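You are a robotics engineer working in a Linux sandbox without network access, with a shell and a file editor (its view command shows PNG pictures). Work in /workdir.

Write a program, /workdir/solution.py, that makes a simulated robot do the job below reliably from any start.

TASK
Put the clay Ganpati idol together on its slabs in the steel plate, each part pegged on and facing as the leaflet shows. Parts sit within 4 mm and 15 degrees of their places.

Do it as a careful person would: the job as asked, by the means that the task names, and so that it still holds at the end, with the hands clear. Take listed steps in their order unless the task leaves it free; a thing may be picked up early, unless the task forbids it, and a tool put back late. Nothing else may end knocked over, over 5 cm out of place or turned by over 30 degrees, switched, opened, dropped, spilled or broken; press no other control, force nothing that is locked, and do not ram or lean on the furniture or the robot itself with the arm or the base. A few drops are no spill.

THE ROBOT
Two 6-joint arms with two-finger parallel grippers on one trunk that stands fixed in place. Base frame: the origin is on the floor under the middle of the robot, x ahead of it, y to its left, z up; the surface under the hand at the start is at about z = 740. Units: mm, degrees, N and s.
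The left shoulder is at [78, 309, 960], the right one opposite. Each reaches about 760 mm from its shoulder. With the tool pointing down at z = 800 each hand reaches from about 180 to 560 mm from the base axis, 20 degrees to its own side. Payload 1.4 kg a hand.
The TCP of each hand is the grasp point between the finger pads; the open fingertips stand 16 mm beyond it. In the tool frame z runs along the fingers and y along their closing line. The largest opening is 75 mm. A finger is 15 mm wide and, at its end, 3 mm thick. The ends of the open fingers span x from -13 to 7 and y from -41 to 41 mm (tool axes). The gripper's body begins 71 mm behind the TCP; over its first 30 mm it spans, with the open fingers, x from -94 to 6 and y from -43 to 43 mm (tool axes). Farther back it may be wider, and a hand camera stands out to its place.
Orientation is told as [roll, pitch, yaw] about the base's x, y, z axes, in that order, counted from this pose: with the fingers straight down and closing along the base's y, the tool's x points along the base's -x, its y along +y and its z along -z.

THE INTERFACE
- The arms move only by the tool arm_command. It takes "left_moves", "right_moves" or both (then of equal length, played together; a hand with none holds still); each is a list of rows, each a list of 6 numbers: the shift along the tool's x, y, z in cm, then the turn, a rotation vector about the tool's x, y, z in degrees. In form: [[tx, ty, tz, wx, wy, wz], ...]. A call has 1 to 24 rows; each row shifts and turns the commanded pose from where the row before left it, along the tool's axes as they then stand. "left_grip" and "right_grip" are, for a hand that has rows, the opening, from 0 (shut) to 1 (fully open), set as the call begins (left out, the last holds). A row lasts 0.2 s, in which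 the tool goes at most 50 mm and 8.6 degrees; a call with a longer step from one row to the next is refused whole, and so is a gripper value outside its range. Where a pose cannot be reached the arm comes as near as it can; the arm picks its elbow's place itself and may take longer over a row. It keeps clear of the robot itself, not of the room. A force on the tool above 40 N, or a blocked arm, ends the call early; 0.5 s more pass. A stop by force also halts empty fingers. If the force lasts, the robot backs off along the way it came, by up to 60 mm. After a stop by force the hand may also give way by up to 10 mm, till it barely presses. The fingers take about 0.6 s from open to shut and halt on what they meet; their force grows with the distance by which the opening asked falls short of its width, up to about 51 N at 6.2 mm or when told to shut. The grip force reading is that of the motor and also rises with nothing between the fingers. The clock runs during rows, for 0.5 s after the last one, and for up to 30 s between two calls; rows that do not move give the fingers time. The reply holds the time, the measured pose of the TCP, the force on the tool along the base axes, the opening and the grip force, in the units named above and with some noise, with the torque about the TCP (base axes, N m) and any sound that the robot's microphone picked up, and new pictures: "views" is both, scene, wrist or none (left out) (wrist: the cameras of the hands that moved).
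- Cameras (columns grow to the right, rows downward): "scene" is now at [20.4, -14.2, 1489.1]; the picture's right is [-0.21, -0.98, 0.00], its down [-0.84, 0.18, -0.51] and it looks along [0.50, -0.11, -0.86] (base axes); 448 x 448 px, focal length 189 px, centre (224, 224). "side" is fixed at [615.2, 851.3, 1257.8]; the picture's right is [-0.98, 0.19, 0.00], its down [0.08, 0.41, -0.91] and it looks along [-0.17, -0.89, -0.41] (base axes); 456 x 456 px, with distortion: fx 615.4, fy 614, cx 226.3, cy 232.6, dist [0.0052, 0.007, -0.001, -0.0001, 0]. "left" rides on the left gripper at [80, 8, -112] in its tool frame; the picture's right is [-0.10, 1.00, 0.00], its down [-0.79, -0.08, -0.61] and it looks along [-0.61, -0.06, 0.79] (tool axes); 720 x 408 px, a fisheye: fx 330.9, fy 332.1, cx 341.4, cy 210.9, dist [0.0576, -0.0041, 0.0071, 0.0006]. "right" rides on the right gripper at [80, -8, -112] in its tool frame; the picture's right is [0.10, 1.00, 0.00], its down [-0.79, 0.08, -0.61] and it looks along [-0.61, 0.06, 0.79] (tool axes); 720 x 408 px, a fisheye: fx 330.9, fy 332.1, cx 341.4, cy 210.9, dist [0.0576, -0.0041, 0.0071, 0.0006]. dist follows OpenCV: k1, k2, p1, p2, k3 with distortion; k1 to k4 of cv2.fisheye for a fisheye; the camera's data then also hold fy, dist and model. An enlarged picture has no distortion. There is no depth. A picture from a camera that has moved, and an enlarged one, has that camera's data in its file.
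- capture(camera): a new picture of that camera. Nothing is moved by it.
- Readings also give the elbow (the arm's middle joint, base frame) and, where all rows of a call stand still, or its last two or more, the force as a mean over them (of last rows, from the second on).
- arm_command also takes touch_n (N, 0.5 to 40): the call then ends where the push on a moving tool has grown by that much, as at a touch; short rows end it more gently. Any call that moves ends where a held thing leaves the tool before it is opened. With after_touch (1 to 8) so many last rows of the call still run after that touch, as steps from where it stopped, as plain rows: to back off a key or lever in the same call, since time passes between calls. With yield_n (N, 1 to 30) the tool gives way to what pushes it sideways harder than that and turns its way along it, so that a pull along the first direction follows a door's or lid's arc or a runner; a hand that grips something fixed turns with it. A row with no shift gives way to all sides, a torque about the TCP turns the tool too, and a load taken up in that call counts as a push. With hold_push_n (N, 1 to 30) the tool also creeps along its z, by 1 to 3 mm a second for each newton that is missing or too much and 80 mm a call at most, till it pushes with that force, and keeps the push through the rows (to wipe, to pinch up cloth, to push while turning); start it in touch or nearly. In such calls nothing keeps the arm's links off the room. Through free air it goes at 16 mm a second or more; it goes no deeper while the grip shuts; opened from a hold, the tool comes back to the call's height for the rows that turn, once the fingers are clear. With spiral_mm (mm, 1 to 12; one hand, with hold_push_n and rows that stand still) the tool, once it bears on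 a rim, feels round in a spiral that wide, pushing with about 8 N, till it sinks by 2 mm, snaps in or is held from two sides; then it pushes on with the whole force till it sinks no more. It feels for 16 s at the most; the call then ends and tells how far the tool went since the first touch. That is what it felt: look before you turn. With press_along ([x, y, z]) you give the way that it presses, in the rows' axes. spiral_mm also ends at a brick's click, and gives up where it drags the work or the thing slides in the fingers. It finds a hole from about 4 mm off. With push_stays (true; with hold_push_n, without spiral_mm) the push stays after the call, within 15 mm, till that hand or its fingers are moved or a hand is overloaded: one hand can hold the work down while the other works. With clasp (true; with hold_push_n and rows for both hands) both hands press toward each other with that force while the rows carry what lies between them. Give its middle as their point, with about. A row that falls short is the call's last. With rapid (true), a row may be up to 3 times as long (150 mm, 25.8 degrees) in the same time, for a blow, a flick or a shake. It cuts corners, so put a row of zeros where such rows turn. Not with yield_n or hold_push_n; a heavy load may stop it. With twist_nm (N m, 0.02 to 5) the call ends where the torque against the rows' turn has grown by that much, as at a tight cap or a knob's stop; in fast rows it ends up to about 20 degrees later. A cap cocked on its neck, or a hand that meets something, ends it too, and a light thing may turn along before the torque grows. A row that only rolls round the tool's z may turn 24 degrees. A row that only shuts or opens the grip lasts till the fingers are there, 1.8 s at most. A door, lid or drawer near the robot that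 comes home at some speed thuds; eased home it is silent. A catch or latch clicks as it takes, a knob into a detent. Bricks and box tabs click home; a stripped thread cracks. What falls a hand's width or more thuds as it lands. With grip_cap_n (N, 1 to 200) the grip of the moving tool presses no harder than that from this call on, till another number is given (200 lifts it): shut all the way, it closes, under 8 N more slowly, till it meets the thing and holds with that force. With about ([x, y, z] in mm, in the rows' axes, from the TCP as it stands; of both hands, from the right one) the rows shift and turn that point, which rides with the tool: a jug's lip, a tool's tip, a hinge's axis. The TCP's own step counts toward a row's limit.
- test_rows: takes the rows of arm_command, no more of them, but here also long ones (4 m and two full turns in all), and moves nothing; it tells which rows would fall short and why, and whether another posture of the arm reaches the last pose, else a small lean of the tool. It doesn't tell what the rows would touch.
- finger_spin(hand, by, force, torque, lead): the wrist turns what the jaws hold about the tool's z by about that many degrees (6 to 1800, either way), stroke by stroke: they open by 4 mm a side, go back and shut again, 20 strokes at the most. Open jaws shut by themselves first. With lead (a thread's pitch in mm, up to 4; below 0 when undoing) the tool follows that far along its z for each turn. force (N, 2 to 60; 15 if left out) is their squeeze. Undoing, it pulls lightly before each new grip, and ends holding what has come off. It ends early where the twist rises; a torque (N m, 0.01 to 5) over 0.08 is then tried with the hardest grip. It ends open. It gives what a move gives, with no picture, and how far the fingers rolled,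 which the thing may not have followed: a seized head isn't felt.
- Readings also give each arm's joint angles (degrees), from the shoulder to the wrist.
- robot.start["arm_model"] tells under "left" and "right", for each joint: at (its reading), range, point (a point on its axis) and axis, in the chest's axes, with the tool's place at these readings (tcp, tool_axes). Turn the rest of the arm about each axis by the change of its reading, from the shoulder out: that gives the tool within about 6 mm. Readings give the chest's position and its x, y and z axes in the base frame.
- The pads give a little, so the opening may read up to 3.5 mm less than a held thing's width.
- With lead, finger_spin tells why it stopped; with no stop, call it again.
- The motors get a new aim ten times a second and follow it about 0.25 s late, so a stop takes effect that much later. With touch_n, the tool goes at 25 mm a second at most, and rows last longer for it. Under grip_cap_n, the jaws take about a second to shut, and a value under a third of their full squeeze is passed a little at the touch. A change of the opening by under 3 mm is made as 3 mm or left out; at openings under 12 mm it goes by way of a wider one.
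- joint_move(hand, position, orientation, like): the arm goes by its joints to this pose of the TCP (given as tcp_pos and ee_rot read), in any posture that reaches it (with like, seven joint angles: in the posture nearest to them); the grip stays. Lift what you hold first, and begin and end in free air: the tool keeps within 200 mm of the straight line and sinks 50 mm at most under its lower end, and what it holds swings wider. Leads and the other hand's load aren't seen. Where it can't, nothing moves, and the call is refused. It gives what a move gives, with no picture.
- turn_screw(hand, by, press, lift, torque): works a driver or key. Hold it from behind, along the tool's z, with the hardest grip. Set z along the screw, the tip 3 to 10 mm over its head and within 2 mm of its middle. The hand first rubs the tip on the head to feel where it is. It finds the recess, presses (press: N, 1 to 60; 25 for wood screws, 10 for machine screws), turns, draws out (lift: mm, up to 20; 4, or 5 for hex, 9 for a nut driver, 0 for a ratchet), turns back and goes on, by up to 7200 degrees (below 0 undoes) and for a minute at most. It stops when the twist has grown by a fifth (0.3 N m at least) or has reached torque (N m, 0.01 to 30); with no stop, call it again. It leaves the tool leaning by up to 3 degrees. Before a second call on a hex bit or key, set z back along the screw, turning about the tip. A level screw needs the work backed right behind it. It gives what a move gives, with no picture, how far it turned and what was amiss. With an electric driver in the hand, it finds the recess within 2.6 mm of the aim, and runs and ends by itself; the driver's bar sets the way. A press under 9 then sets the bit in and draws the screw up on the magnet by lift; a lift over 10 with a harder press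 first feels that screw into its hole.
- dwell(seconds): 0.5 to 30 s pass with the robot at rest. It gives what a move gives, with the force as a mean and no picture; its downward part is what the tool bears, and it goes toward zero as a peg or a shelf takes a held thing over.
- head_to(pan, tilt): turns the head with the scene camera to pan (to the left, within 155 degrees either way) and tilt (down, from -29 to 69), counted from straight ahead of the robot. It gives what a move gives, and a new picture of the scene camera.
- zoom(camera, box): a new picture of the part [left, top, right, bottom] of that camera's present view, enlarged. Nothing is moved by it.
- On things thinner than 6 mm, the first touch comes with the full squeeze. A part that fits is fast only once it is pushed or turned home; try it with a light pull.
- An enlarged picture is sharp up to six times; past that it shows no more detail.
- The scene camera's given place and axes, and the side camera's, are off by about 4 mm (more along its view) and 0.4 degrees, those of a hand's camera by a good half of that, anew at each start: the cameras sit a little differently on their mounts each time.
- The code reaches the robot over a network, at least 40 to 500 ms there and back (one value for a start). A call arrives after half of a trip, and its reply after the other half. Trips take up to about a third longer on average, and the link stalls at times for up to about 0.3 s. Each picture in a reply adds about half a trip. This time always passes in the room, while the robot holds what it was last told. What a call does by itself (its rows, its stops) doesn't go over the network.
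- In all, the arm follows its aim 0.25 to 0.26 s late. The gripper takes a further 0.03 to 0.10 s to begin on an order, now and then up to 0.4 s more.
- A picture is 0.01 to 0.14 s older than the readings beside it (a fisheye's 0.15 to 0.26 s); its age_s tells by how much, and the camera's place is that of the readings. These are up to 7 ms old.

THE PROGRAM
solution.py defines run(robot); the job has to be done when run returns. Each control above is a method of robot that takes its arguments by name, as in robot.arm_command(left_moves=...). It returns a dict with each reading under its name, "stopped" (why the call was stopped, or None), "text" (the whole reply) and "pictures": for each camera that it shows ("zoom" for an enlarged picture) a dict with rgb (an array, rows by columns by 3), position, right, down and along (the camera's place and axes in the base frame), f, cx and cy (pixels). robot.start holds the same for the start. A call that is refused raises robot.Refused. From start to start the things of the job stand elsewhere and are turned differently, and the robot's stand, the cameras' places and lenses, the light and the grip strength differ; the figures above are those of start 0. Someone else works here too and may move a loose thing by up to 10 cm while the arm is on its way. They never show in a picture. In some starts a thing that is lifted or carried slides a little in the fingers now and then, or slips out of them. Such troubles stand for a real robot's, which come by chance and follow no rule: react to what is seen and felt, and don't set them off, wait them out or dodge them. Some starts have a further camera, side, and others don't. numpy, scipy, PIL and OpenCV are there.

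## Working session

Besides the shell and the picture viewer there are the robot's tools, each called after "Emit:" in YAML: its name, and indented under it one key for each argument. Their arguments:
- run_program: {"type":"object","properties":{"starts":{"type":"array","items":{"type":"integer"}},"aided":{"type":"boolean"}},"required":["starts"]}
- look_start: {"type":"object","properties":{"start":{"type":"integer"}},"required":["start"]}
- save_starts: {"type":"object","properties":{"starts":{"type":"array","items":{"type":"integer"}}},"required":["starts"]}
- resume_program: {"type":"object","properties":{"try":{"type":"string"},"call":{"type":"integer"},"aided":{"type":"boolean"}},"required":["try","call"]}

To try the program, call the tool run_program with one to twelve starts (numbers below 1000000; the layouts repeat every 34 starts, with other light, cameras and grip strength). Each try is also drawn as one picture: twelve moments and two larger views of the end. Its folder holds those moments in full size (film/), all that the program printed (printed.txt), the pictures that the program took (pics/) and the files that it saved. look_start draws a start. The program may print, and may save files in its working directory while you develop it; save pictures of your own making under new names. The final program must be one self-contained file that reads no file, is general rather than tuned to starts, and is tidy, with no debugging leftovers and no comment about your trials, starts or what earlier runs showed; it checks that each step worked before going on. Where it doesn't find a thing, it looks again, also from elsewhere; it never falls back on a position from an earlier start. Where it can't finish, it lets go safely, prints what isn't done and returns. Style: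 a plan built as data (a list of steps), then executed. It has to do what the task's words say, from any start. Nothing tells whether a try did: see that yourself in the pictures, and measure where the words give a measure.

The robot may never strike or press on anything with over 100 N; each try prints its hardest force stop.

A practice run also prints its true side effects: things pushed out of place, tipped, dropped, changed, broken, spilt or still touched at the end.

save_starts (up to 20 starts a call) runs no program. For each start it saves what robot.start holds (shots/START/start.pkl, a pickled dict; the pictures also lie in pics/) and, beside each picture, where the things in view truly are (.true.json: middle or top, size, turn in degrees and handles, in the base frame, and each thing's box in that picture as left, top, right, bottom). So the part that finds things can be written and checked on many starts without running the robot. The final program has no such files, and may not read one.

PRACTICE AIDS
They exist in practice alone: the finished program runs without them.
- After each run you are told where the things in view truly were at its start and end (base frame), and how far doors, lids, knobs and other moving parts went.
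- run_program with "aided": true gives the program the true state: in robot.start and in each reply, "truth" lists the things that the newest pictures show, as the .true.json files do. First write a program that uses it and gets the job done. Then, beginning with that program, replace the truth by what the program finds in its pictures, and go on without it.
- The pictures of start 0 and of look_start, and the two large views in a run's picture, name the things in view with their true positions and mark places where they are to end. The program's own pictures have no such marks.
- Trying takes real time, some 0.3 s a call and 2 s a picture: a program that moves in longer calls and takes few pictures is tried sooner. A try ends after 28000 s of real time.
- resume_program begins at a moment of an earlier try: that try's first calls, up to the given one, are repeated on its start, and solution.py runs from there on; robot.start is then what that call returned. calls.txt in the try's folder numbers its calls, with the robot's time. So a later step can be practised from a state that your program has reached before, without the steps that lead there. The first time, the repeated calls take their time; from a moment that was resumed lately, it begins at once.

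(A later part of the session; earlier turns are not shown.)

```bash
cd /workdir && cat src/75_seating.py src/76_job.py
```

```text
# ======================================================================== putting a part on its peg

SEARCH = [(0, 0), (0, 0), (1.7, 0), (-1.7, 0), (0, 1.7), (0, -1.7)]


class Seating:
    """Puts the part that an arm holds on the peg of a step, while the other arm's camera watches.

    While it is wary, it stops at pictures that leave a doubt."""

    def __init__(self, handler, step, arm, tool, wary):
        self.wary = wary
        self.handler, self.rig, self.room, self.step, self.arm = handler, handler.rig, handler.room, step, arm
        seats = seat_choices(step.kind, self.room.seat(step))[0][:, 0]
        self.turn = inv(seats[0]) @ seats[norm(rotvec((inv(seats) @ tool @ arm.load.T)[:, :3, :3])).argmin()]

    @property
    def seat(self):
        return self.room.seat(self.step) @ self.turn

    @property
    def foot(self):
        return apply(self.seat, self.step.kind.hole)

    @property
    def out(self):
        return -self.room.seat(self.step)[:3, :3] @ self.step.kind.way_in

    def tool(self, height=0.0):
        """The tool's pose with the part at a height over its seat."""
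        return shifted(self.seat @ inv(self.arm.load.T), height * self.out)

    def misfit(self):
        """How far the held part's hole lies over its peg's foot and beside the peg, and by how much the part is turned."""
        T = self.arm.held.T
        off = apply(T, self.step.kind.hole) - self.foot
        return off @ self.out, norm(np.cross(off, self.out)), norm(rotvec((T @ inv(self.seat))[:3, :3]))

    def carry_out(self):
        arm, handler, name, clear = self.arm, self.handler, self.step.name, self.step.length + 25
        self.rig.approach(arm, self.tool(), clear * self.out)
        if handler.see_load(arm) > 3.5 and self.wary:
            raise Trouble('it has slid in the fingers')
        self.post_watcher()
        self.observe(8)
        arm.steer(self.tool(clear))
        try:
            if not any(self.lower(frame(self.out, X) @ [*offset, 0]) for offset in SEARCH):
                raise Upset('it does not go onto its peg')
        except Trouble:
            if arm.gap > 1.5:
                handler.withdraw(arm, self.out, clear - self.misfit()[0])
            raise
        self.room.seated[name] = piece = handler.release(arm)
        handler.back_off(arm, piece)
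        piece.share = self.observe(3)
        self.room.level()

    def post_watcher(self):
        """Brings the other camera to see the peg along the fingers' closing line, which their own camera can't."""
        def dislike(ways, _):
            return 5 * (1 - (ways @ tool[:3, 1]) ** 2) + 2 * (ways @ self.out) ** 2

        arm, tool = self.arm, self.tool()
        width, heights = (28, (20, 50)) if self.step.kind is HALO else (7, (5, self.step.length + 5))
        ring = width * bearing(np.arange(0, 360, 90), 0) @ frame(self.out, tool[:3, 1]).T
        points = np.concatenate([self.foot + height * self.out + ring for height in heights])
        holder = [*arm.obstacles(tool)[:4], *arm.obstacles(backed(tool, 1.4 * STAND_OFF))[:4]]
        self.rig.visit(arm.other, self.rig.vantages(arm.other, points, (190, 380), (6, 60), dislike,
                                                    keep_off=holder, floor=TABLE + 45))

    def observe(self, reach):
        """Fits the idol and the part to a picture from each hand; gives the part's share."""
        arm, name = self.arm, self.step.name
        arm.settle()
        part = arm.held if arm.load else self.room.seated[name]
        centre = (self.foot + part.centre) / 2
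        radius = max(norm(part.centre - centre) + part.radius + 8, 72)
        views = [hand.look(centre, radius, 2.6 if radius < 90 else 2) for hand in (arm, arm.other)]
        shares = self.handler.scout.fit_idol(views, self.foot, reach, [name], arm if arm.load else None)
        log('shares', shares['load' if arm.load else name][0], shares[self.step.on][0],  # dev
            np.array(self.misfit() if arm.load else self.room.astray(self.step, self.room.seated[name])))  # dev
        if arm.load and self.wary and is_gone(*shares[self.step.on]):
            raise Upset(f'the {self.step.on} cannot be made out')
        return shares['load' if arm.load else name][0]

    def lower(self, offset):
        """One try to slide the part onto its peg; tells whether it went home."""
        arm, length = self.arm, self.step.length
        above = self.misfit()[0] > length + 7
        arm.creep(self.tool(length + 7), -self.out if above else self.out, 6 if above else 3, 1.5, give=8)
        if self.observe(3) < 0.35 and self.wary:
            raise Trouble('it does not lie in the fingers as it did')
        if arm.solve(np.array([self.tool(), self.tool(length)]))[1].min() < 1:
            raise OutOfReach('the arm cannot hold it square to its seat')
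        left = arm.creep(shifted(self.tool(-1), offset), -self.out, 2.2, 0.7, length + 2.5)
        log('lowered', left - 1)  # dev
        self.observe(3)
        height, beside, _ = self.misfit()
        return height < 3 and beside < 5
# ======================================================================== the job

PATIENCE = 8
TIME_LIMIT = 14000
ALLOWED = 4.0, 15.0


class Job:
    """Works through the plan, and takes up again what has come undone."""

    def __init__(self, robot):
        self.rig = Rig(robot)
        self.scout = Scout(self.rig)
        self.handler = Handler(self.rig, self.scout)
        self.planner, self.upset = None, False
        self.setbacks, self.seatings, self.tried = Counter(), Counter(), {step.name: [] for step in PLAN}

    @property
    def room(self):
        return self.rig.room

    @property
    def holder(self):
        return next((arm for arm in self.rig.arms if arm.load), None)

    def prepare(self):
        """Finds the things and calibrates the arms; tells whether that worked."""
        for _ in range(3):
            with self.caught('getting ready'):
                self.scout.survey()
                self.scout.calibrate()
                return True
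        return False

    def next_step(self):
        """The first step still to do whose peg is there, as long as patience and time last."""
        seated, in_time = self.room.seated, max(arm.reply['t'] for arm in self.rig.arms) < TIME_LIMIT
        return next((step for step in PLAN if step.name not in seated and step.on in seated
                     and self.setbacks[step.name] < PATIENCE and in_time), None)

    def assemble(self):
        """Carries out the steps, and sets down a part that is left in a hand."""
        self.setbacks.clear()
        while step := self.next_step():
            keep('state', self, step)  # dev
            with self.caught(step.name):
                self.advance(step)
        for _ in range(4):
            with self.caught('putting it back'):
                if self.holder:
                    self.move_on(None)

    @contextlib.contextmanager
    def caught(self, name):
        """Counts a trouble against a step, and brings the arms into a known state."""
        try:
            yield
        except (Trouble, self.rig.robot.Refused) as trouble:
            print(f'{name}: {trouble}')
            log('TROUBLE', name, trouble)  # dev
            self.setbacks[name] += PATIENCE if isinstance(trouble, Lost) else 1
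            self.upset |= isinstance(trouble, Upset)
            for arm in self.rig.arms:
                arm.recover_aim()
                arm.wait(1)
                if arm.load and arm.gap < 1.5:
                    self.room.loose.append(Piece(arm.load.kind, set_down(arm.load.kind, arm.held.T, self.room.levels)))
                    self.upset |= bool(self.room.in_plate(arm.held.centre, 60))
                    arm.load = None

    def advance(self, step):
        """Takes the step's part one stage further on its way to its seat."""
        self.setbacks[step.name] += 0.3
        if self.upset:
            self.upset = False
            self.audit(list(self.room.seated))
        elif self.holder:
            self.move_on(step)
        else:
            self.fetch(step)

    def fetch(self, step):
        """Takes the step's part, or else a part that keeps the hands from it."""
        piece, views = self.scout.find(step.kind, self.room.seat(step)[:3, 3])
        if self.sits(step, piece):
            self.room.loose.remove(piece)
            self.room.seated[step.name] = piece
            return
        planner = Planner(self.rig.arms, self.room, step, piece, self.tried[step.name])
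        choice = planner.first_grasp()
        if not choice and (hindrance := planner.hindrance()):
            piece, views = self.scout.find(hindrance[0].kind, hindrance[0].centre)
            its_step = next(other for other in PLAN if other.kind is piece.kind)
            planner = Planner(self.rig.arms, self.room, its_step, piece, self.tried[its_step.name], hindrance[1])
            choice = planner.first_grasp()
        if not choice:
            raise Trouble('there is no way to take it')
        arm, grasp, width = choice
        log('PICK', piece.kind.shape.__name__, arm.hand, round(width), round(angle((piece.T @ inv(grasp))[:3, 2], -Z)))  # dev
        self.planner = planner
        self.tried[planner.step.name].append(grasp)
        self.handler.pick(arm, piece, grasp, width, views)

    def move_on(self, step):
        """Seats the held part, passes it to the other hand, or sets it down."""
        arm, planner = self.holder, self.planner
        if planner.step is not step and planner.keep_off is None:
            planner.keep_off = []
        route = planner.onward(arm) or Route(0, 0, 'rest', planner.lying @ inv(arm.load.T))
        if route.action == 'rest':
            self.handler.put_down(arm, route.tool)
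        elif route.action == 'pass':
            self.handler.hand_over(arm, route.tool, route.onward, route.width)
        else:
            Seating(self.handler, step, arm, route.tool, self.setbacks[step.name] < 4).carry_out()
            self.seatings[step.name] += 1
            for arm in self.rig.arms:
                arm.barred = arm.barred[:0]
            piece = self.room.seated[step.name]
            if piece.share < 0.5 or not self.sits(step, piece):
                self.audit([step.name], strict=True)

    def sits(self, step, piece, strict=True):
        """Whether a piece is at the step's place; if strict, well within what is allowed at its first two seatings."""
        bears = any(other.on == step.name for other in PLAN)
        bounds = (2.6 if bears else 3.2, 11) if strict and self.seatings[step.name] < 3 else ALLOWED
        return np.less(self.room.astray(step, piece), bounds).all()

    def audit(self, names, strict=False):
        """Looks at the idol closely; of the named parts, those count as loose again that are gone or sit askew."""
        seated, shares = self.room.seated, self.scout.review(names)
        log('AUDIT', *(f'{step.name} {shares[step.name][0]:.2f} {np.array(self.room.astray(step, seated[step.name]))};'  # dev
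                       for step in PLAN if step.name in names))  # dev
        for step in PLAN:
            if step.name in seated and (step.name in names or step.on not in seated):
                piece, gone = seated[step.name], is_gone(*shares[step.name]) or step.on not in seated
                laden = any(other.on == step.name and other.name in seated for other in PLAN)
                piece.share = shares[step.name][0]
                if gone or not (laden or self.sits(step, piece, strict)):
                    print(f'{step.name}: it does not sit as it should')
                    log('TROUBLE', step.name, 'unseated', gone)  # dev
                    piece.sure = not gone
                    self.room.loose.append(seated.pop(step.name))

    def undone(self):
        seated = self.room.seated
        return [step.name for step in PLAN if step.name not in seated or not self.sits(step, seated[step.name], False)]


def run(robot):
    job = Job(robot)
    if job.prepare():
        for _ in range(3):
            job.assemble()
            with job.caught('checking the idol'):
                job.audit(list(job.room.seated))
                if len(job.room.seated) > len(PLAN):
                    break
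    for arm in job.rig.arms:
        with job.caught('taking the hands away'):
            job.rig.step_aside(arm)
    print('Not done: ' + ', '.join(job.undone()) if job.undone() else 'The idol is put together.')
```

```bash
cd /workdir && cat src/54_grasps.py src/62_routes.py
```

```text
# ======================================================================== ways to hold a part

STAND_OFF = 50.0
TO_TAKE, TO_LEAVE = 12.0, 7.0
PINCH, HALO_DISC = np.array([1.0, 0, 6]), np.array([0, 0.4, 27.6])
ON_THE_PAD = np.array([[1, 0, 1], [1, 0, 7], [1, 0, 11], [1, 0, 13.5], [5, 0, 12]])
FINGER_CORNERS = np.array([[7, 2, 16, 0], [-4, 2, 16, 0], [7, 22, -55, 0], [-47, 13, -29, 0], [-90, 20, -55, 0.0]])
WRIST_CORES = np.array([[-80, 30, -74, 14], [-80, -30, -74, 14], [-8, 30, -74, 14], [-8, -30, -74, 14], [87, 0, -121.5, 14],
                        *WRIST_MOTORS])


@functools.cache
def pinches(kind):
    """Pairs of spots on a part's skin that flat pads can squeeze, with the line of each squeeze and its cost."""
    solid = kind.solid
    random = np.random.default_rng(0)
    starts, normals = np.split(random.choice(np.c_[solid.points, solid.normals], 16000), 2, 1)
    lines = normals + random.normal(0, 0.1, normals.shape)
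    lines[abs(lines[:, 2]) < 0.12, 2] = 0
    lines = unit(lines)
    ends = starts - 2 * lines
    for _ in range(24):
        ends += solid.distance(ends)[:, None] * lines
    across = bearing(*np.meshgrid(np.arange(0, 180, 6), np.arange(-75, 76, 15))).reshape(-1, 3)
    upper = starts[starts[:, 2] > starts[:, 2].min() + 5]
    extremes = np.array([upper[[(upper @ line).argmax(), (upper @ line).argmin()]] for line in across])
    skews = np.r_[angle(normals, lines) + angle(solid.slope(ends), -lines), 1.5 * angle(extremes[:, 0] - extremes[:, 1], across)]
    spots, lines = np.r_[np.stack([starts, ends], 1), extremes][skews < 28], np.r_[lines, across][skews < 28]
    skews = skews[skews < 28]
    middles, widths = spots.mean(1), np.einsum('ij,ij->i', spots[:, 0] - spots[:, 1], lines)
    ring = 2.2 * bearing(np.arange(0, 360, 45), 0) @ np.swapaxes(frame(lines, [1, 0.3, 0.2]), 1, 2)
    sharp = solid.distance(spots[:, :, None] + ring[:, None]).max(2)
    lever = abs(np.einsum('ij,ij->i', kind.hole - middles, np.cross(lines, kind.way_in)))
    costs = ((skews / 12) ** 2 + (norm(np.cross(solid.centroid - middles, lines)) / (6 + solid.radius / 3)) ** 2
             + (lever / 14) ** 2 + 2 * np.minimum(sharp.max(1), 1) ** 2)
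    good = (widths > 4) & (widths < 63) & (sharp.min(1) < 1)
    return spots[good], lines[good], widths[good], costs[good]


def spread_pinches(kind, up):
    """The best pinch of each neighbourhood; those come first that are level as the part lies or as it will stand."""
    spots, lines, widths, costs = pinches(kind)
    turns, middles = rot(Z, np.arange(kind.alike) * 360 / kind.alike), spots.mean(1)
    ranks = np.where(costs < 10, costs + np.minimum(12 * abs(lines @ np.c_[Z, up]).min(1), 2.5), np.inf)
    while np.isfinite(ranks.min()):
        k = ranks.argmin()
        yield spots[k], lines[k], widths[k], costs[k]
        for R in turns:
            near = norm(middles - R @ middles[k]) < 2 + kind.solid.radius / (4 if abs(lines[k, 2]) > 0.8 or kind is HALO else 8)
            ranks[near & (abs(lines @ R @ lines[k]) > 0.96)] = np.inf


def on_the_pad(x, z):
    return (x < 5.5) & (z < 14.5) & (z - x < 18)


def grasps_of(kind, up):
    """Poses of a part in the tool's axes in which the fingers can take it, with the width and the cost of each.

    up is the way up in the part's axes as it lies."""
    swing, flip = (a.ravel() for a in np.meshgrid(np.arange(0, 360, 12), [0, 180]))
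    in_tool = pose((rot(Z, flip) @ rot(Y, swing))[:, None], ON_THE_PAD).reshape(-1, 4, 4)
    skin, found = thinned(kind.solid.points, 2500), []
    for spots, line, width, cost in spread_pinches(kind, up):
        to_pinch = inv(pose(frame(line, -up if abs(line @ up) < 0.9 else up[[1, 2, 0]])[:, [1, 2, 0]], spots.mean(0)))
        points, (x, _, z) = apply(to_pinch, skin), apply(in_tool @ to_pinch, spots).T
        fits = on_the_pad(x, z).all(0)
        edges = (z.max(0) / 10) ** 4 + (np.maximum(x.max(0), 0) / 4.4) ** 4
        fits &= WRIST.solid.distance(apply(in_tool, points[:150])).min(1) > 9
        points = apply(in_tool, points[abs(points[:, 1]) > width / 2 - 1][:300])
        for spare, least in ((3, 0.5), (TO_TAKE, 2.5)):
            fits &= FINGER.solid.distance(mirror(points, Y) - Y * (width + spare) / 2).min(1, initial=9) > least
        found += [(G @ to_pinch, width, cost + edge) for G, edge in zip(in_tool[fits], edges[fits])]
    return found


def slipperiness(piece, grasps, widths):
    """What it costs that a part is apt to turn or slip in grasps. The heavy halo needs the pads well inside its disc."""
    if piece.kind is not HALO:
        return (widths < 6.5) * (0 if piece.kind is EAR else 5 if piece.kind is TRUNK else 25)
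    x, _, z = (apply(inv(grasps), PINCH) - HALO_DISC).T
    sound = (abs(grasps[:, 1, 1]) > 0.95) & (np.hypot(x, z) < 42)
    return np.where(sound, (x / 15) ** 2, 25 if piece.T[2, 2] < 0.75 else 200)


def alike_poses(kind, T, most=ROUND):
    """The poses (alike, ..., 4, 4) in which a part looks as it does at T."""
    count = min(kind.alike, most)
    return np.array([T @ pose(rot(Z, 360 * k / count)) for k in range(count)])


def backed(tools, distance):
    return tools @ pose(p=-np.multiply.outer(distance, Z))


def crowding(gaps):
    """What it costs to come so near to something with the fingers."""
    return np.where(gaps > 0.3, 9 / (np.clip(gaps, 0, 8) + 1) - 1, np.inf)


class Visits:
    """What it costs an arm to take or leave a part with its tool at each pose of a table; a column's rows are choices.

    The empty hand comes or goes along its fingers, opened by spare; the loaded one by lift. Costs are first told by
    reach and posture alone; check() adds what the nearness of obstacles costs, which may be undercut by grace.
    Postures cost more that leave the joints less than slack to make up for a part that turns in the fingers."""

    def __init__(self, arm, tools, widths, costs, spare, lift, obstacles, grace=0.0, slack=0.0):
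        self.arm, self.tools, self.spare, self.lift, self.obstacles = arm, tools, spare, lift, obstacles
        self.widths, self.grace = np.broadcast_to(widths, tools.shape[:2]), grace
        self.cost, self.checked = np.full(tools.shape[:2], np.inf), np.zeros(tools.shape[:2], bool)
        near = (norm(tools[..., :3, 3] - SHOULDER[arm.hand]) < 780) & (tools[..., 2, 3] - 100 * tools[..., 2, 2] > TABLE)
        for cells in np.array_split(np.argwhere(near), 1 + near.sum() // 4000):
            T = tools[tuple(cells.T)]
            q, margin = arm.solve(np.array([T, shifted(T, lift), backed(T, STAND_OFF)]))
            cells, T, elbow, margin = (a[margin.min(0) > 2.5] for a in (cells, T, q[0, :, 2], margin.min(0)))
            corners = FINGER_CORNERS + np.multiply.outer(self.widths[tuple(cells.T)] + spare, [[0, 0.5, 0, 0]])
            clear = np.min([clearance(obstacles, carried(T, balls), 1)
                            for balls in (corners, corners * [1, -1, 1, 1], WRIST_CORES)], 0) > 0.9 - grace
            posture = 9 / np.maximum(margin, 1) + np.maximum(slack - margin, 0) + (angle(T[:, :3, 2], -Z) / 60) ** 2 + 3 * T[:, 2, 1] ** 2
            self.cost[tuple(cells.T)] = np.where(clear, posture + (np.maximum(70 - elbow, 0) / 20) ** 2, np.inf)
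        self.cost += costs

    def check(self, rows, columns):
        new = ~self.checked[rows, columns] & np.isfinite(self.cost[rows, columns])
        self.checked[rows, columns] = True
        rows, columns = rows[new], columns[new]
        for spare, back, lift in ((1, 0, 0), (0, 0, 0), (1, 18, 0), (0, 0, 0.4), (1, STAND_OFF, 0), (0, 0, 1)):
            q = self.arm.solve(shifted(backed(self.tools[rows, columns], back), lift * self.lift))[0]
            gaps = self.arm.leeway(q, self.widths[rows, columns] + spare * self.spare, self.obstacles)
            self.cost[rows, columns] += np.where(self.arm.allowed(q), crowding(gaps + self.grace) / 4, np.inf)
            clear = np.isfinite(self.cost[rows, columns])
            rows, columns = rows[clear], columns[clear]

    def best(self, column):
        return self.tools[self.cost[:, column].argmin(), column]


def cheapest(visits, count=1, costs=0.0):
    """The columns that cost least for all visits together, and their costs."""
    for _ in range(40):
        total = costs + sum(visit.cost.min(0) for visit in visits)
        order = np.argsort(total)[:np.isfinite(total).sum()]
        known = np.all([visit.checked[visit.cost[:, order].argmin(0), order] for visit in visits], 0)
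        if known[:count].all():
            break
        for visit in visits:
            rows = np.argsort(visit.cost[:, order[~known][:32]], 0)[:1 + 32 // (~known).sum()]
            visit.check(rows.ravel(), np.resize(order[~known][:32], rows.size))
    return order[known][:count], total[order[known][:count]]


def resemble(grasps, grasp):
    return ((np.einsum('ijk,jk', grasps[:, :3, :3], grasp[:3, :3]) > 2.9)
            & (norm(inv(grasps)[:, :3, 3] - inv(grasp)[:3, 3]) < 10))


def varied(visits, grasps, costs, count):
    """The cheapest of the grasps for a visit, leaving out those that are much like a cheaper one; and their costs."""
    costs, chosen, totals = costs.copy(), [], []
    while len(chosen) < count and len((batch := cheapest([visits], 30, costs))[0]):
        for k, total in zip(*batch):
            if np.isfinite(costs[k]):
                chosen, totals = chosen + [k], totals + [total]
                costs[resemble(grasps, grasps[k])] = np.inf
    return np.array(chosen, int), np.array(totals)


def squeezed(solid, skin, grasp):
    """A grasp centred on what lies between the fingers, with its width and cost. skin holds points and their normals.

    The flat faces of the halo turn into the pads when they are pinched askew."""
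    points = apply(grasp, skin[:, :3])
    covered = np.flatnonzero(on_the_pad(points[:, 0], points[:, 2]))
    if len(covered) < 20 or WRIST.solid.distance(points[:150]).min() < 9:
        return grasp, 0.0, np.inf
    ends = covered[np.argsort(points[covered, 1])][[[0, 1, 2, 3], [-1, -2, -3, -4]]]
    spots, normals = points[ends].mean(1), skin[ends, 3:].mean(1) @ grasp[:3, :3].T
    line = spots[1] - spots[0]
    if solid is HALO.solid and abs(grasp[1, 1]) > 0.95:
        line = grasp[:3, 1] * line[1] / grasp[1, 1]
    skew = max(angle([-normals[0], normals[1], Y], line).max(), angle(normals[1] - normals[0], Y))
    lever = norm(np.cross(points.mean(0) - spots.mean(0), unit(line))) / (6 + solid.radius / 3)
    cost = 6 + (skew / 9) ** 2 + lever ** 2 + 30 * (skew > 25 or not 4 < line[1] < 63)
    return shifted(grasp, -spots[:, 1].mean() * Y), line[1], cost


def makeshift_grasps(arm, piece, usual, lift, obstacles):
    """Like grasps_of, for a part that is hard to get at: poses that the arm can take are tried, and the best varied.

    The first ones are the usual grasps set askew, and poses that point away from the shoulder."""
    solid, outward, count = piece.solid, piece.centre - SHOULDER[arm.hand], 40000
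    spread = RANDOM.choice([0.3, 1], count)
    axes = (rot(Z, np.degrees(np.arctan2(outward[1], outward[0])) + spread * RANDOM.laplace(0, 40, count))
            @ rot(Y, spread * RANDOM.triangular(-43, 0, 52, count) - 52) @ DOWN @ rot(Z, RANDOM.normal(0, 20, count)))
    tools = RANDOM.permutation(np.r_[
        pose(axes, apply(piece.T, RANDOM.choice(solid.points, count)) - axes @ [3, 0, 12]),
        RANDOM.choice(alike_poses(piece.kind, piece.T), count) @ inv(RANDOM.choice(usual, count))
        @ nudge(RANDOM.normal(0, (10, 6, 10, 2, 1, 3), (count, 6)))])
    skin, found = thinned(np.c_[solid.points, solid.normals], 3000), []
    for _ in range(4):
        tools = tools[np.isfinite(Visits(arm, tools[None], 0, 0, 0, lift, obstacles).cost[0])][:800]
        if not len(tools):
            break
        grasps, widths, costs = map(np.array, zip(*(squeezed(solid, skin, grasp) for grasp in inv(tools) @ piece.T)))
        totals = costs + slipperiness(piece, grasps, widths)
        visits = Visits(arm, piece.T @ inv(grasps)[None], widths, totals, TO_TAKE, lift, obstacles)
        best = np.argsort(visits.cost[0])[:120]
        visits.check(0 * best, best)
        found += [(grasps[k], widths[k], costs[k]) for k in best if visits.cost[0, k] < np.inf and costs[k] < 30]
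        parents = tools[np.argsort(np.minimum(visits.cost[0] + 20 * ~visits.checked[0], totals + 40))[:40]]
        tools = RANDOM.choice(parents, 6000) @ nudge(RANDOM.normal(0, (3, 2, 4, 2, 1, 2), (6000, 6)))
    return found

# ======================================================================== how a part gets to its place

LIFT = 45 * Z
EASY = 7.0


@dataclass
class Route:
    """What to do with a part held in one of some grasps: 'seat' it, 'rest' it or 'pass' it on, with the tool at a pose.

    To pass it, the other hand takes it in the grasp given by onward, at a width."""
    cost: float
    grasp: int
    action: str
    tool: np.ndarray
    onward: np.ndarray = None
    width: float = 0.0


def seat_choices(kind, seat):
    """The poses (n, 1, 4, 4) in which a part can go onto its peg, and their costs.

    The halo stands farthest off; it may lean forward till it is let go."""
    if kind is HALO:
        leans = np.array([[0], [1.5], [3]])
        return seat @ pose(rot(X, leans), kind.hole) @ pose(p=np.negative(kind.hole)), 3 * leans
    seats = alike_poses(kind, seat)[:, None]
    return seats, np.minimum(angle(seats[..., :3, 1], seat[:3, 1]) / 4, 5) * (kind is BELLY)


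class Planner:
    """Weighs the ways to bring a piece to the seat of a step: at once, by way of the table, or from hand to hand.

    The grasps that were tried before cost more, and so does a change of grasp with each of them.
    With keep_off, the piece is only to be put aside, clear of those bodies."""

    def __init__(self, arms, room, step, piece, tried, keep_off=None):
        self.arms, self.room, self.piece, self.kind, self.keep_off = arms, room, piece, step.kind, keep_off
        self.step, self.lift = step, LIFT[2] * room.way_out(piece)
        self.lying, self.obstacles, self.finals = room.resting(piece), room.obstacles(piece), {}
        self.detour = 2.0 + 2 * len(tried)
        self.grasps, self.widths, self.costs = self.ways_to_hold(self.obstacles)
        for grasp in tried:
            self.costs += 4 * np.any([resemble(self.grasps, alike) for alike in alike_poses(step.kind, grasp)], 0)
        self.seats, self.seat_costs = seat_choices(step.kind, room.seat(step))
        self.way_out = -(step.length + 25) * room.seat(step)[:3, :3] @ step.kind.way_in
        self.placings = {arm: Visits(arm, self.seats @ inv(self.grasps), self.widths, self.seat_costs, TO_LEAVE,
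                                     self.way_out, self.obstacles, slack=11) for arm in arms}

    def ways_to_hold(self, obstacles):
        """The piece's poses in the tool's axes, the widths there, and their costs."""
        piece, arm = Piece(self.kind, self.lying), min(self.arms, key=lambda arm: norm(self.piece.centre - SHOULDER[arm.hand]))
        grasps, widths, costs = map(np.array, zip(*grasps_of(self.kind, self.piece.T[2, :3])))
        sound = slipperiness(piece, grasps, widths) < 100
        found = [*zip(grasps[sound], widths[sound], costs[sound]),
                 *makeshift_grasps(arm, piece, grasps[sound], self.lift, obstacles)]
        grasps, widths, costs = map(np.array, zip(*found))
        costs += slipperiness(piece, grasps, widths)
        return grasps[costs < 100], widths[costs < 100], costs[costs < 100]

    def picks(self, arm, grasps, widths, obstacles):
        tools = alike_poses(self.kind, self.lying)[:, None] @ inv(grasps)
        return Visits(arm, tools, widths, 0, TO_TAKE, self.lift, obstacles)

    def final_grasps(self, arm):
        if arm not in self.finals:
            self.finals[arm] = varied(self.placings[arm], self.grasps, self.costs, 70)
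        return self.finals[arm]

    def first_grasp(self):
        """The arm that is to take the piece where it lies, the piece's pose in its tool and the width there, or None."""
        picks = {arm: self.picks(arm, self.grasps, self.widths, self.obstacles) for arm in self.arms}
        options = [(cost, arm, grasp) for arm in self.arms if self.keep_off is None
                   for grasp, cost in zip(*cheapest([picks[arm], self.placings[arm]], 1, self.costs))]
        log('direct', [(round(cost, 1), arm.hand) for cost, arm, _ in options])  # dev
        if min((cost for cost, _, _ in options), default=np.inf) > EASY + self.detour:
            for arm in self.arms:
                chosen, costs = varied(picks[arm], self.grasps, self.costs, 70)
                routes = self.detours(arm, self.grasps[chosen], self.widths[chosen], costs) if len(chosen) else []
                options += [(route.cost, arm, chosen[route.grasp]) for route in routes]
                log('detours', arm.hand, len(chosen), [(round(route.cost, 1), route.action) for route in routes])  # dev
        if options:
            _, arm, grasp = min(options, key=lambda option: option[0])
            return arm, inv(picks[arm].best(grasp)) @ self.lying, self.widths[grasp]
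        return None

    def hindrance(self):
        """The loose part that keeps the hands from this piece, and the bodies of the arm that would take it; or None."""
        near = [other for other in self.room.loose if 0 < norm(other.centre - self.piece.centre) < 280]
        obstacles = self.room.obstacles(self.piece, *near)
        grasps, widths, costs = self.ways_to_hold(obstacles)
        for arm in self.arms:
            picks, options = self.picks(arm, grasps, widths, obstacles), []
            for grasp, cost in zip(*cheapest([picks], 20, costs)):
                q = arm.solve(backed(picks.best(grasp), np.array([0, 18, STAND_OFF])))[0]
                blocking = [other for other in near if arm.leeway(q, widths[grasp] + TO_TAKE, [other]).min() < 1]
                if blocking:
                    options.append((cost + 10 * len(blocking), blocking[0], arm.obstacles(picks.best(grasp))))
            if options:
                return min(options, key=lambda option: option[0])[1:]
        return None

    def onward(self, arm):
        """The best route for the piece as the arm holds it. If that is not known for sure, it has to be set down."""
        G, width = arm.load.T[None], np.array([arm.gap + 1.5])
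        placing = Visits(arm, self.seats @ inv(G), width, self.seat_costs, TO_LEAVE, self.way_out, self.obstacles, 1.5)
        routes = [Route(cost, 0, 'seat', placing.best(0)) for cost in cheapest([placing])[1] if self.keep_off is None]
        if not arm.load.sure:
            routes = list(self.by_table(arm, G, width, np.zeros(1), 1.5))
        elif not routes or routes[0].cost > EASY + self.detour:
            routes += self.detours(arm, G, width, np.zeros(1), 1.5)
        log('onward', [(round(route.cost, 1), route.action) for route in routes])  # dev
        return min(routes, key=lambda route: route.cost, default=None)

    def detours(self, arm, grasps, widths, costs, grace=0.0):
        routes = list(self.by_table(arm, grasps, widths, costs, grace))
        return routes + list(self.by_hand(arm, grasps, widths, costs, grace) if self.keep_off is None else [])

    def rests(self):
        """Poses in which the piece can be left at the free spots: upright, or as it lay."""
        solid, boards, yaws = self.kind.solid, self.room.boards, rot(Z, np.arange(0, 360, 30))
        axes = [] if self.kind is TRUNK else list(yaws[:max(12 // self.kind.alike, 1)])
        if self.lying[2, 2] < 0.75 or self.kind is TRUNK:
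            axes += list(yaws @ self.lying[:3, :3])
        rests = np.reshape([set_down(self.kind, pose(R, spot - R @ solid.centre), boards)
                            for spot in self.room.free_spots(self.piece, self.keep_off or []) for R in axes], (-1, 4, 4))
        balls = carried(rests, balls_round(solid, 6))
        standing = [*self.room.furniture, self.room.rim, *self.room.pieces(self.piece), *(self.keep_off or [])]
        return rests[(clearance(standing, balls) > 8) & (np.ptp(level_at(boards, balls[..., :3]), axis=1) == 0)]

    def by_table(self, arm, grasps, widths, costs, grace):
        """Routes to a rest from which an arm can seat the piece, and at a high cost one to any rest."""
        def visits(arm, grasps, widths, costs, turns):
            tools = turns[:, None] @ inv(grasps)[:, None]
            return Visits(arm, tools.reshape(-1, len(rests), 4, 4), np.tile(widths, len(turns))[:, None],
                          np.tile(costs, len(turns))[:, None], TO_TAKE, LIFT, self.obstacles, grace)

        rests = self.rests()
        if len(rests):
            upright, turns = rests[:, 2, 2] > 0.99, alike_poses(self.kind, rests, 12)
            leave = visits(arm, grasps, widths, costs, np.where(upright[:, None, None], turns, rests))
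            ring = rests[:, None, :3, 3] + 55 * bearing(np.arange(0, 360, 30), 0)
            cramped = (np.ptp(level_at(self.room.boards, ring), axis=1) > 0) | self.room.in_plate(ring).any(1)
            base = self.detour + 1.5 * cramped + (6 + 4 * cramped) * (upright & (self.kind in (EAR, HALO)))
            options = [cheapest([leave], 1, base + 30 + abs(rests[:, 1, 3]) / 50)]
            for taker in self.arms:
                chosen, onward = (a[:240 // (2 + len(turns))] for a in self.final_grasps(taker))
                if len(chosen):
                    options.append(cheapest([leave, visits(taker, self.grasps[chosen], self.widths[chosen], onward, turns)],
                                            1, base))
            for columns, totals in options:
                for k, cost in zip(columns, totals):
                    yield Route(cost, leave.cost[:, k].argmin() % len(grasps), 'rest', leave.best(k))

    def by_hand(self, giver, grasps, widths, costs, grace):
        chosen, onward = self.final_grasps(giver.other)
        others, other_widths = self.grasps[chosen], self.widths[chosen]
        total = self.detour + 2 + costs[:, None] + onward
        total[angle(grasps[:, None, 2, :3], others[:, 2, :3]) < 70] = np.inf
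        taker = np.concatenate([carried(inv(others), balls) for balls in
                                (finger_balls(other_widths), finger_balls(other_widths + TO_TAKE), wrist_balls(False))], 1)
        for row, G, width in zip(total, grasps, widths):
            apart = np.flatnonzero(np.isfinite(row))
            gaps = clearance(hand_bodies(inv(G), width) + hand_bodies(inv(G), width + TO_TAKE)[1:], taker[apart], 10)
            row[apart] += crowding(gaps - 2 + grace)
        for _ in range(12):
            if not np.isfinite(total).any():
                break
            i, j = np.unravel_index(total.argmin(), total.shape)
            for cost, tool in self.meetings(giver, grasps[i], others[j]):
                yield Route(total[i, j] + cost, i, 'pass', tool, others[j], other_widths[j])
                return
            total[np.outer(angle(grasps[:, 2, :3], grasps[i, 2, :3]) < 20, angle(others[:, 2, :3], others[j, 2, :3]) < 20)] = np.inf

    def meetings(self, giver, grasp, other):
        """Poses of the giver's tool at which the other hand can take the piece, with their costs; the best first."""
        places = RANDOM.uniform((self.room.base[0, 3] - 140, -200, 850), (520, 220, 960), (5000, 3))
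        poses = pose(Rotation.random(len(places), RANDOM).as_matrix(), places)
        tools = {giver: poses @ inv(grasp), giver.other: poses @ inv(other)}
        margin = np.min([arm.solve(backed(T, back))[1] for arm, T in tools.items() for back in (0, STAND_OFF)], 0)
        costs = 12 / np.maximum(margin, 1) + self.room.in_plate(places, 20) + (places[:, 2] - 850) / 200
        for k in np.argsort(costs + 100 * (margin < 6))[:min((margin >= 6).sum(), 25)]:
            postures = {arm: arm.solve(backed(T[k], np.array([0, STAND_OFF])))[0] for arm, T in tools.items()}
            if all(arm.allowed(q).all() and arm.leeway(q, 50, self.obstacles + arm.other.obstacles(tools[arm.other][k])[:1],
                                                       False).min() > 8 for arm, q in postures.items()):
                yield costs[k], tools[giver][k]
```

```bash
cd /workdir && cat src/60_arm.py src/70_moving.py
```

```text
# ======================================================================== driving one arm

STILL = [0.0] * 6
FRICTION = np.array([0.19, 0.4, 0.26, 0.22, 0.25, 0.25])
SOFTNESS = np.array([0.46, 0.46, 0.4, 4.6, 4.0, 4.0])
CLAY_DENSITY = 1.8e-6
PARKED = np.array([100, -10, 105, 75, 0, 0.0])


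def stations_along(poses, mm):
    """Poses, a row apart, that lead through the given ones at so many mm a row, easing in and out."""
    poses = np.array(poses)
    steps = inv(poses[:-1]) @ poses[1:]
    way = np.cumsum(np.r_[0, np.maximum(norm(steps[:, :3, 3]) / mm, norm(rotvec(steps[:, :3, :3])) / min(7.8, mm / 4))])
    for count in itertools.count(1):
        speeds = np.minimum(0.4 * np.minimum(np.arange(count) + 1, count - np.arange(count)), 1)
        if speeds.sum() >= way[-1]:
            places = np.interp(np.cumsum(speeds[:-1]) / speeds.sum() * way[-1], way, np.arange(len(poses)))
            return [*(between(poses[int(at)], poses[int(at) + 1], at % 1) for at in places), poses[-1]]


def rows_to(aim, stations):
    """The rows that lead from an aim through stations, rounded as the robot takes them, and the aim they end at."""
    rows = []
    for station in stations:
        step = inv(aim) @ station
        rows.append(np.round(np.r_[step[:3, 3] / 10, rotvec(step[:3, :3])], 2))
        aim = aim @ pose(turn(rows[-1][3:]), 10 * rows[-1][:3])
    return [row.tolist() for row in rows], aim


class Arm:
    """One arm, moved in true joint angles and true poses.

    aim is the pose that its motors were last told, load the piece that it holds, told in the tool's axes."""

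    def __init__(self, robot, hand):
        self.robot, self.hand = robot, hand
        self.lens = View.of(robot.start['pictures'][hand])
        self.aim, self.aim_known = read_pose(robot.start, hand), False
        self.model = ArmModel(hand, inv(self.aim) @ self.lens.T)
        self.other, self.load, self.barred = None, None, np.zeros((0, 6))
        self.note(robot.start)

    def note(self, reply):
        self.reply, self.motors = reply, ik(self.hand, read_pose(reply, self.hand))[0]
        self.gap = reply[self.hand + '_finger_gap']
        self.force = np.array(reply.get(self.hand + '_mean force', reply[self.hand + '_ft_force']))
        return reply

    @property
    def lag(self):
        return ik(self.hand, self.aim)[0] - self.motors

    @property
    def posture(self):
        return self.motors + sag(self.hand, self.motors) + backlash(self.lag)

    @property
    def q(self):
        return self.posture + self.model.zeros

    @property
    def tool(self):
        return self.model.tool(self.q)

    @property
    def held(self):
        return Piece(self.load.kind, self.tool @ self.load.T)

    def solve(self, T):
        """True joint angles for tool poses, and their margin from the limits and from postures that were refused."""
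        q, margin = self.model.solve(T)
        return q, np.minimum(margin, norm(q[..., None, :] - self.barred).min(-1, initial=100) - 8)

    def leeway(self, q, gap, obstacles, fine=True, load=None):
        """How far the fingers and a load keep from obstacles; gaps count the less the farther up the arm they lie."""
        links, fingers = self.model.links(q), finger_balls(gap, fine)
        if load:
            fingers = np.r_[fingers, carried(load.T, balls_round(load.solid, load.radius / 40 if fine else 6))]
        return np.min([clearance(obstacles, carried(links[6], fingers), ROOMY),
                       clearance(obstacles, carried(links[6], wrist_balls(fine)), 2 * ROOMY + 5) / 2 - 2.2,
                       clearance(obstacles, link_balls(links), 3 * ROOMY + 6) / 3 - 2], 0)

    def allowed(self, q):
        """Whether the hand keeps off the robot's body and its own upper arm."""
        links = self.model.links(q)
        hand = carried(links[6], np.r_[finger_balls(60, False), wrist_balls(False)])
        upper_arm = limb(apply(inv(links[1]), hand[..., :3]), (0, 0, 0, 38), (0, 0, 264, 38))
        return (np.minimum(robot_body(hand[..., :3]), upper_arm) > hand[..., 3]).all(-1)

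    def obstacles(self, T=None):
        """What the other arm has to keep clear of, as this one stands or with its tool at T; the load comes last."""
        links = self.model.links(self.q if T is None else self.model.solve(T)[0])
        return [Balls(np.r_[link_balls(links), carried(links[6], WRIST_MOTORS)] + [0, 0, 0, 20]),
                *hand_bodies(links[6], self.gap),
                *([Piece(self.load.kind, links[6] @ self.load.T)] if self.load else [])]

    def call(self, rows, grip=None, **options):
        if grip is not None:
            options[self.hand + '_grip'] = float(np.clip(grip / 75, 0, 1))
        return self.note(self.robot.arm_command(**{self.hand + '_moves': rows}, **options))

    def wait(self, rows=3, **options):
        return self.call([STILL] * rows, **options)

    def recover_aim(self):
        """After a stop the robot keeps an aim of its own; telling it the pose that it has makes the aim known."""
        if not self.aim_known:
            reply = self.wait(1)
            try:
                self.note(self.robot.joint_move(hand=self.hand, position=reply[self.hand + '_tcp_pos'],
                                                orientation=reply[self.hand + '_ee_rot']))
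            except self.robot.Refused:
                return
            self.aim, self.aim_known = read_pose(reply, self.hand), True

    def send(self, aims, mm=40, test=False):
        """Leads the motors' aim through the poses; a stop on the way is a trouble."""
        stations = stations_along([self.aim, *aims], mm)
        for first in range(0, len(stations), 24):
            rows, aim = rows_to(self.aim, stations[first:first + 24])
            if test:
                self.test(rows, stations[first:first + 24])
            reply = self.call(rows)
            if reply['stopped'] or 'out of reach' in reply['text']:
                self.aim, self.aim_known = fk(self.hand, self.motors), False
                if reply['stopped']:
                    self.wait(6, grip=0 if self.load else None)
                    raise Upset(f'the {self.hand} arm {reply["stopped"]}')
                raise OutOfReach(f'the {self.hand} arm fell short')
            self.aim = aim

    def test(self, rows, stations):
        """Raises OutOfReach, and bars that posture from now on, if one of the rows would fall short."""
        text = self.robot.test_rows(**{self.hand + '_moves': rows})['text']
        if 'every row is in reach' not in text:
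            number = re.search(r'row (\d+)', text)
            motors = ik(self.hand, stations[min(int(number[1]), len(rows)) - 1 if number else -1])[0]
            self.barred = np.r_[self.barred, [motors + sag(self.hand, motors) + self.model.zeros]]
            raise OutOfReach(f'the {self.hand} arm cannot go that way')

    def aim_for(self, q, lead=0.0):
        """The aim that brings the arm to true joint angles, although its soft joints give way to a load."""
        motors = self.model.motors(q) + lead
        if self.load:
            weight = 6, apply(self.load.T, self.load.solid.centroid), CLAY_DENSITY * self.load.solid.volume
            motors -= SOFTNESS * gravity(self.hand, motors, [weight])
        return fk(self.hand, np.clip(motors, LIMITS[:, 0] + 0.4, LIMITS[:, 1] - 0.4))

    def follow(self, path, mm):
        """Goes through true joint angles (n, 6)."""
        self.send(self.aim_for(np.asarray(path)), mm, test=True)

    def steer(self, T, mm=14, since=None, bias=0.0):
        """A straight step to a true pose. The aim leads each joint that is to move by what its friction takes."""
        q = self.model.solve(T)[0]
        lead = FRICTION * np.tanh(3 * (q - (self.q if since is None else since)) / FRICTION)
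        self.send([self.aim_for(q, lead + bias)], mm)

    def creep(self, goal, way, step, within=np.inf, guided=0.0, give=3.5):
        """Goes along a line to a goal in short steps, till it trails by give; tells how far short of it the tool is.

        It gets within so many mm of the line before the goal, or before a last stretch on which something guides it."""
        def on_line(short):
            return shifted(goal, -short * way)

        told, bias, waits = (goal - self.tool)[:3, 3] @ way, np.zeros(6), 0
        for count in range(60):
            off = (goal - self.tool)[:3, 3]
            left, aside = off @ way, norm(np.cross(off, way))
            keep('creep', left, aside, left - told, self.force)  # dev
            free = left > guided - 1 or not guided
            linger = free and left < guided + 1 and aside > within and waits < 5
            if left - told > give:
                self.steer(shifted(self.tool, 0.5 * way), 2, self.model.solve(shifted(self.tool, 0.5 * way))[0])
                break
            if left < 0.7 and not linger:
                break
            if count and free:
                bias += 0.2 * (self.model.solve(on_line(left))[0] - self.q)
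            since = None if free else self.model.solve(on_line(told))[0]
            waits += linger
            told -= 0 if linger else min(step, left - guided if left > guided + 1 else left)
            self.steer(on_line(told), max(step / 2, 1), since, bias)
        return left

    def settle(self):
        """Waits till the arm is at rest."""
        for _ in range(4):
            before = self.tool
            self.wait(2)
            if norm((self.tool - before)[:3, 3]) < 0.6:
                break

    def look(self, centre, radius, scale=None):
        """An enlarged picture of a ball round a point, at so many pixels a mm if that is given."""
        view = enlarge(self.robot, self.hand, self.lens.at(self.tool @ self.model.mount), centre, radius)
        self.motors = ik(self.hand, view.T @ inv(self.model.nominal_mount))[0]
        view = view.at(self.tool @ self.model.mount)
        view.hand = self.hand
        view.hidden_by = hand_bodies(self.tool, self.gap)[1:] + hand_bodies(self.other.tool, self.other.gap)
        return view.facing(centre, radius, scale) if scale else view


def enlarge(robot, camera, lens, centre, radius):
    height, width = lens.rgb.shape[:2]
    uv = lens.project(centre)
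    half = int(np.clip(radius * lens.scale(centre), width / 12, height / 2))
    left, top = (int(np.clip(middle - half, 0, size - 2 * half)) for middle, size in zip(uv, (width, height)))
    return View.of(robot.zoom(camera=camera, box=[left, top, left + 2 * half, top + 2 * half])['pictures']['zoom'])
# ======================================================================== moving both arms about the room

OVERHEAD = TABLE + 75
OPEN = 75.0


def lowest(tools, load=None):
    """The height of the lowest point of a hand and its load."""
    balls = np.r_[finger_balls(OPEN, False), wrist_balls(False)]
    if load:
        balls = np.r_[balls, carried(load.T, balls_round(load.solid, 6))]
    return (tools[..., 2, :3] @ balls[:, :3].T - balls[:, 3]).min(-1) + tools[..., 2, 3]


class Rig:
    """Both arms and their ways through the room. doubt is by how much the room and the hands may yet be off."""

    def __init__(self, robot):
        self.robot, self.arms, self.doubt = robot, [Arm(robot, hand) for hand in HANDS], 0
        self.arms[0].other, self.arms[1].other = self.arms[::-1]
        self.room = Room(pose(p=(470, 0, TABLE)), [], [Box.standing((650, 0), (1000, 3000), 0, TABLE + 175)])

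    def obstacles(self, arm):
        return [Padded(thing, self.doubt) for thing in self.room.obstacles() + arm.other.obstacles()]

    def way(self, arm, goal):
        """The corners of a way to joint angles. Only near its ends may it come low or close to things."""
        def free(q):
            links = arm.model.links(q)
            same, margin = arm.solve(links[6])
            apart = links[6][:, None, :3, 3] - tools[:, :3, 3]
            near_end = norm((q[:, None] - ends) * EFFORT).min(1) < 6
            good = (norm(same - q) < 1) & (near_end | (margin > least_margin) & arm.allowed(q))
            good &= norm((links[4][:, :3, 3] - SHOULDER[arm.hand])[:, :2]) > 90
            good &= lowest(links[6], arm.load) > np.minimum((lows + 0.6 * norm(apart[..., :2])).min(1), OVERHEAD)
            if arm.load:
                good &= near_end | self.room.on_table(links[6][:, :3, 3])
            need, doubtful = np.minimum((gaps + 0.15 * norm(apart)).min(1), 9), np.flatnonzero(good)
            for fine in (False, True):
                doubtful = doubtful[arm.leeway(q[doubtful], arm.gap, obstacles, fine, arm.load) < need[doubtful]]
            good[doubtful] = False
            return good

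        obstacles, ends = self.obstacles(arm), np.array([arm.q, goal])
        tools = arm.model.tool(ends)
        gaps, lows = arm.leeway(ends, arm.gap, obstacles, True, arm.load) - 0.3, lowest(tools, arm.load) - 3
        least_margin = min(2.5, arm.solve(tools)[1].min() - 0.2)
        raised = [arm.solve(np.array([shifted(backed(tool, back), up * Z) for back, up in
                                      ((0, 50), (50, 0), (0, 140), (50, 50), (110, 60), (50, 140))])) for tool in tools]
        return find_path(*ends, free, [q[margin > 3] for q, margin in raised])

    def travel(self, arm, goal, opening=None, right_of_way=True):
        """Takes an arm to joint angles, with its fingers no wider on the way than they are to be there."""
        if opening is not None and opening < arm.gap - 2:
            arm.wait(1, grip=opening)
        for _ in range(4):
            arm.recover_aim()
            corners = self.way(arm, goal)
            if corners is None:
                if not (right_of_way and self.step_aside(arm.other)):
                    break
                continue
            try:
                for start, end in zip(corners, corners[1:]):
                    arm.follow(joint_line(start, end), 30 if arm.load else 42)
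            except OutOfReach:
                continue
            if opening is not None and opening > arm.gap + 2:
                arm.wait(1, grip=opening)
            return
        arm.barred = np.r_[arm.barred, [goal]]
        raise OutOfReach(f'the {arm.hand} arm finds no way')

    def step_aside(self, arm):
        """Parks an arm if it is empty and not parked yet; tells whether it did."""
        if arm.load or abs(arm.q[0]) > 90:
            return False
        self.travel(arm, PARKED * [SIDE[arm.hand], 1, 1, 1, 1, 1], right_of_way=False)
        return True

    def stand_off(self, arm, tool, piece, gap):
        """How far behind a pose the fingers are clear of the piece that they hold there, as far as there is room."""
        deepest = apply(inv(tool) @ piece.T, piece.solid.points)[:, 2].min()
        backs = np.linspace(STAND_OFF, max(30 - deepest, STAND_OFF), 5)
        q, margin = arm.solve(backed(tool, backs[1:]))
        good = (margin > 2) & arm.allowed(q) & (arm.leeway(q, gap, self.room.obstacles(piece)) > 2)
        return backs[np.argmin(np.r_[good, False])]

    def approach(self, arm, tool, away, opening=None):
        """Brings a tool to a shift away from a pose, with the other arm out of the way from there on."""
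        q = arm.solve(np.array([shifted(tool, away), tool, backed(tool, STAND_OFF)]))[0]
        if arm.leeway(q, OPEN, arm.other.obstacles(), False, arm.load).min() < ROOMY - 1:
            self.step_aside(arm.other)
        self.travel(arm, q[0], opening)

    def vantages(self, arm, points, ranges, elevations, dislike, unseen=(), keep_off=(), floor=OVERHEAD):
        """Joint angles from which an arm's camera has points in sight, the best first. Unseen pieces hide nothing."""
        count = 8000
        ways = bearing(RANDOM.uniform(0, 360, count), RANDOM.uniform(*elevations, count))
        distances = RANDOM.uniform(*ranges, count)
        eyes = points.mean(0) + ways * distances[:, None]
        axes = frame(-ways, RANDOM.normal(size=ways.shape)) @ rot(X, -RANDOM.uniform(10, 18, count))
        tools = pose(axes, eyes) @ inv(arm.model.mount)
        q, margin = arm.solve(tools)
        costs = dislike(ways, q) + distances / 100 + norm((q - arm.q) * EFFORT) / 80
        good = np.flatnonzero(margin > 4)
        good = good[lowest(tools[good]) > floor]
        good = good[np.argsort(costs[good])[:500]]
        good = good[arm.allowed(q[good]) & (arm.leeway(q[good], OPEN, [*self.obstacles(arm), *keep_off], False) > 8)][:150]
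        sights = points[:, None] + (eyes[good, None] - points)[:, :, None] * np.geomspace(0.03, 0.9, 20)[:, None]
        hiding = [*self.room.furniture, *self.room.pieces(*unseen), *arm.other.obstacles()[:4], *keep_off]
        hidden = clearance(hiding, np.pad(sights, [(0, 0)] * 3 + [(0, 1)]), 2) < 0.5
        return q[good[np.argsort(costs[good] + 8 * hidden.mean(1))]]

    def visit(self, arm, postures):
        """Takes an arm to the first of some postures that it can get to, and lets it come to rest."""
        for q in postures[:4]:
            try:
                self.travel(arm, q, OPEN)
            except OutOfReach:
                continue
            arm.settle()
            return
        raise OutOfReach(f'the {arm.hand} camera cannot get there')
```

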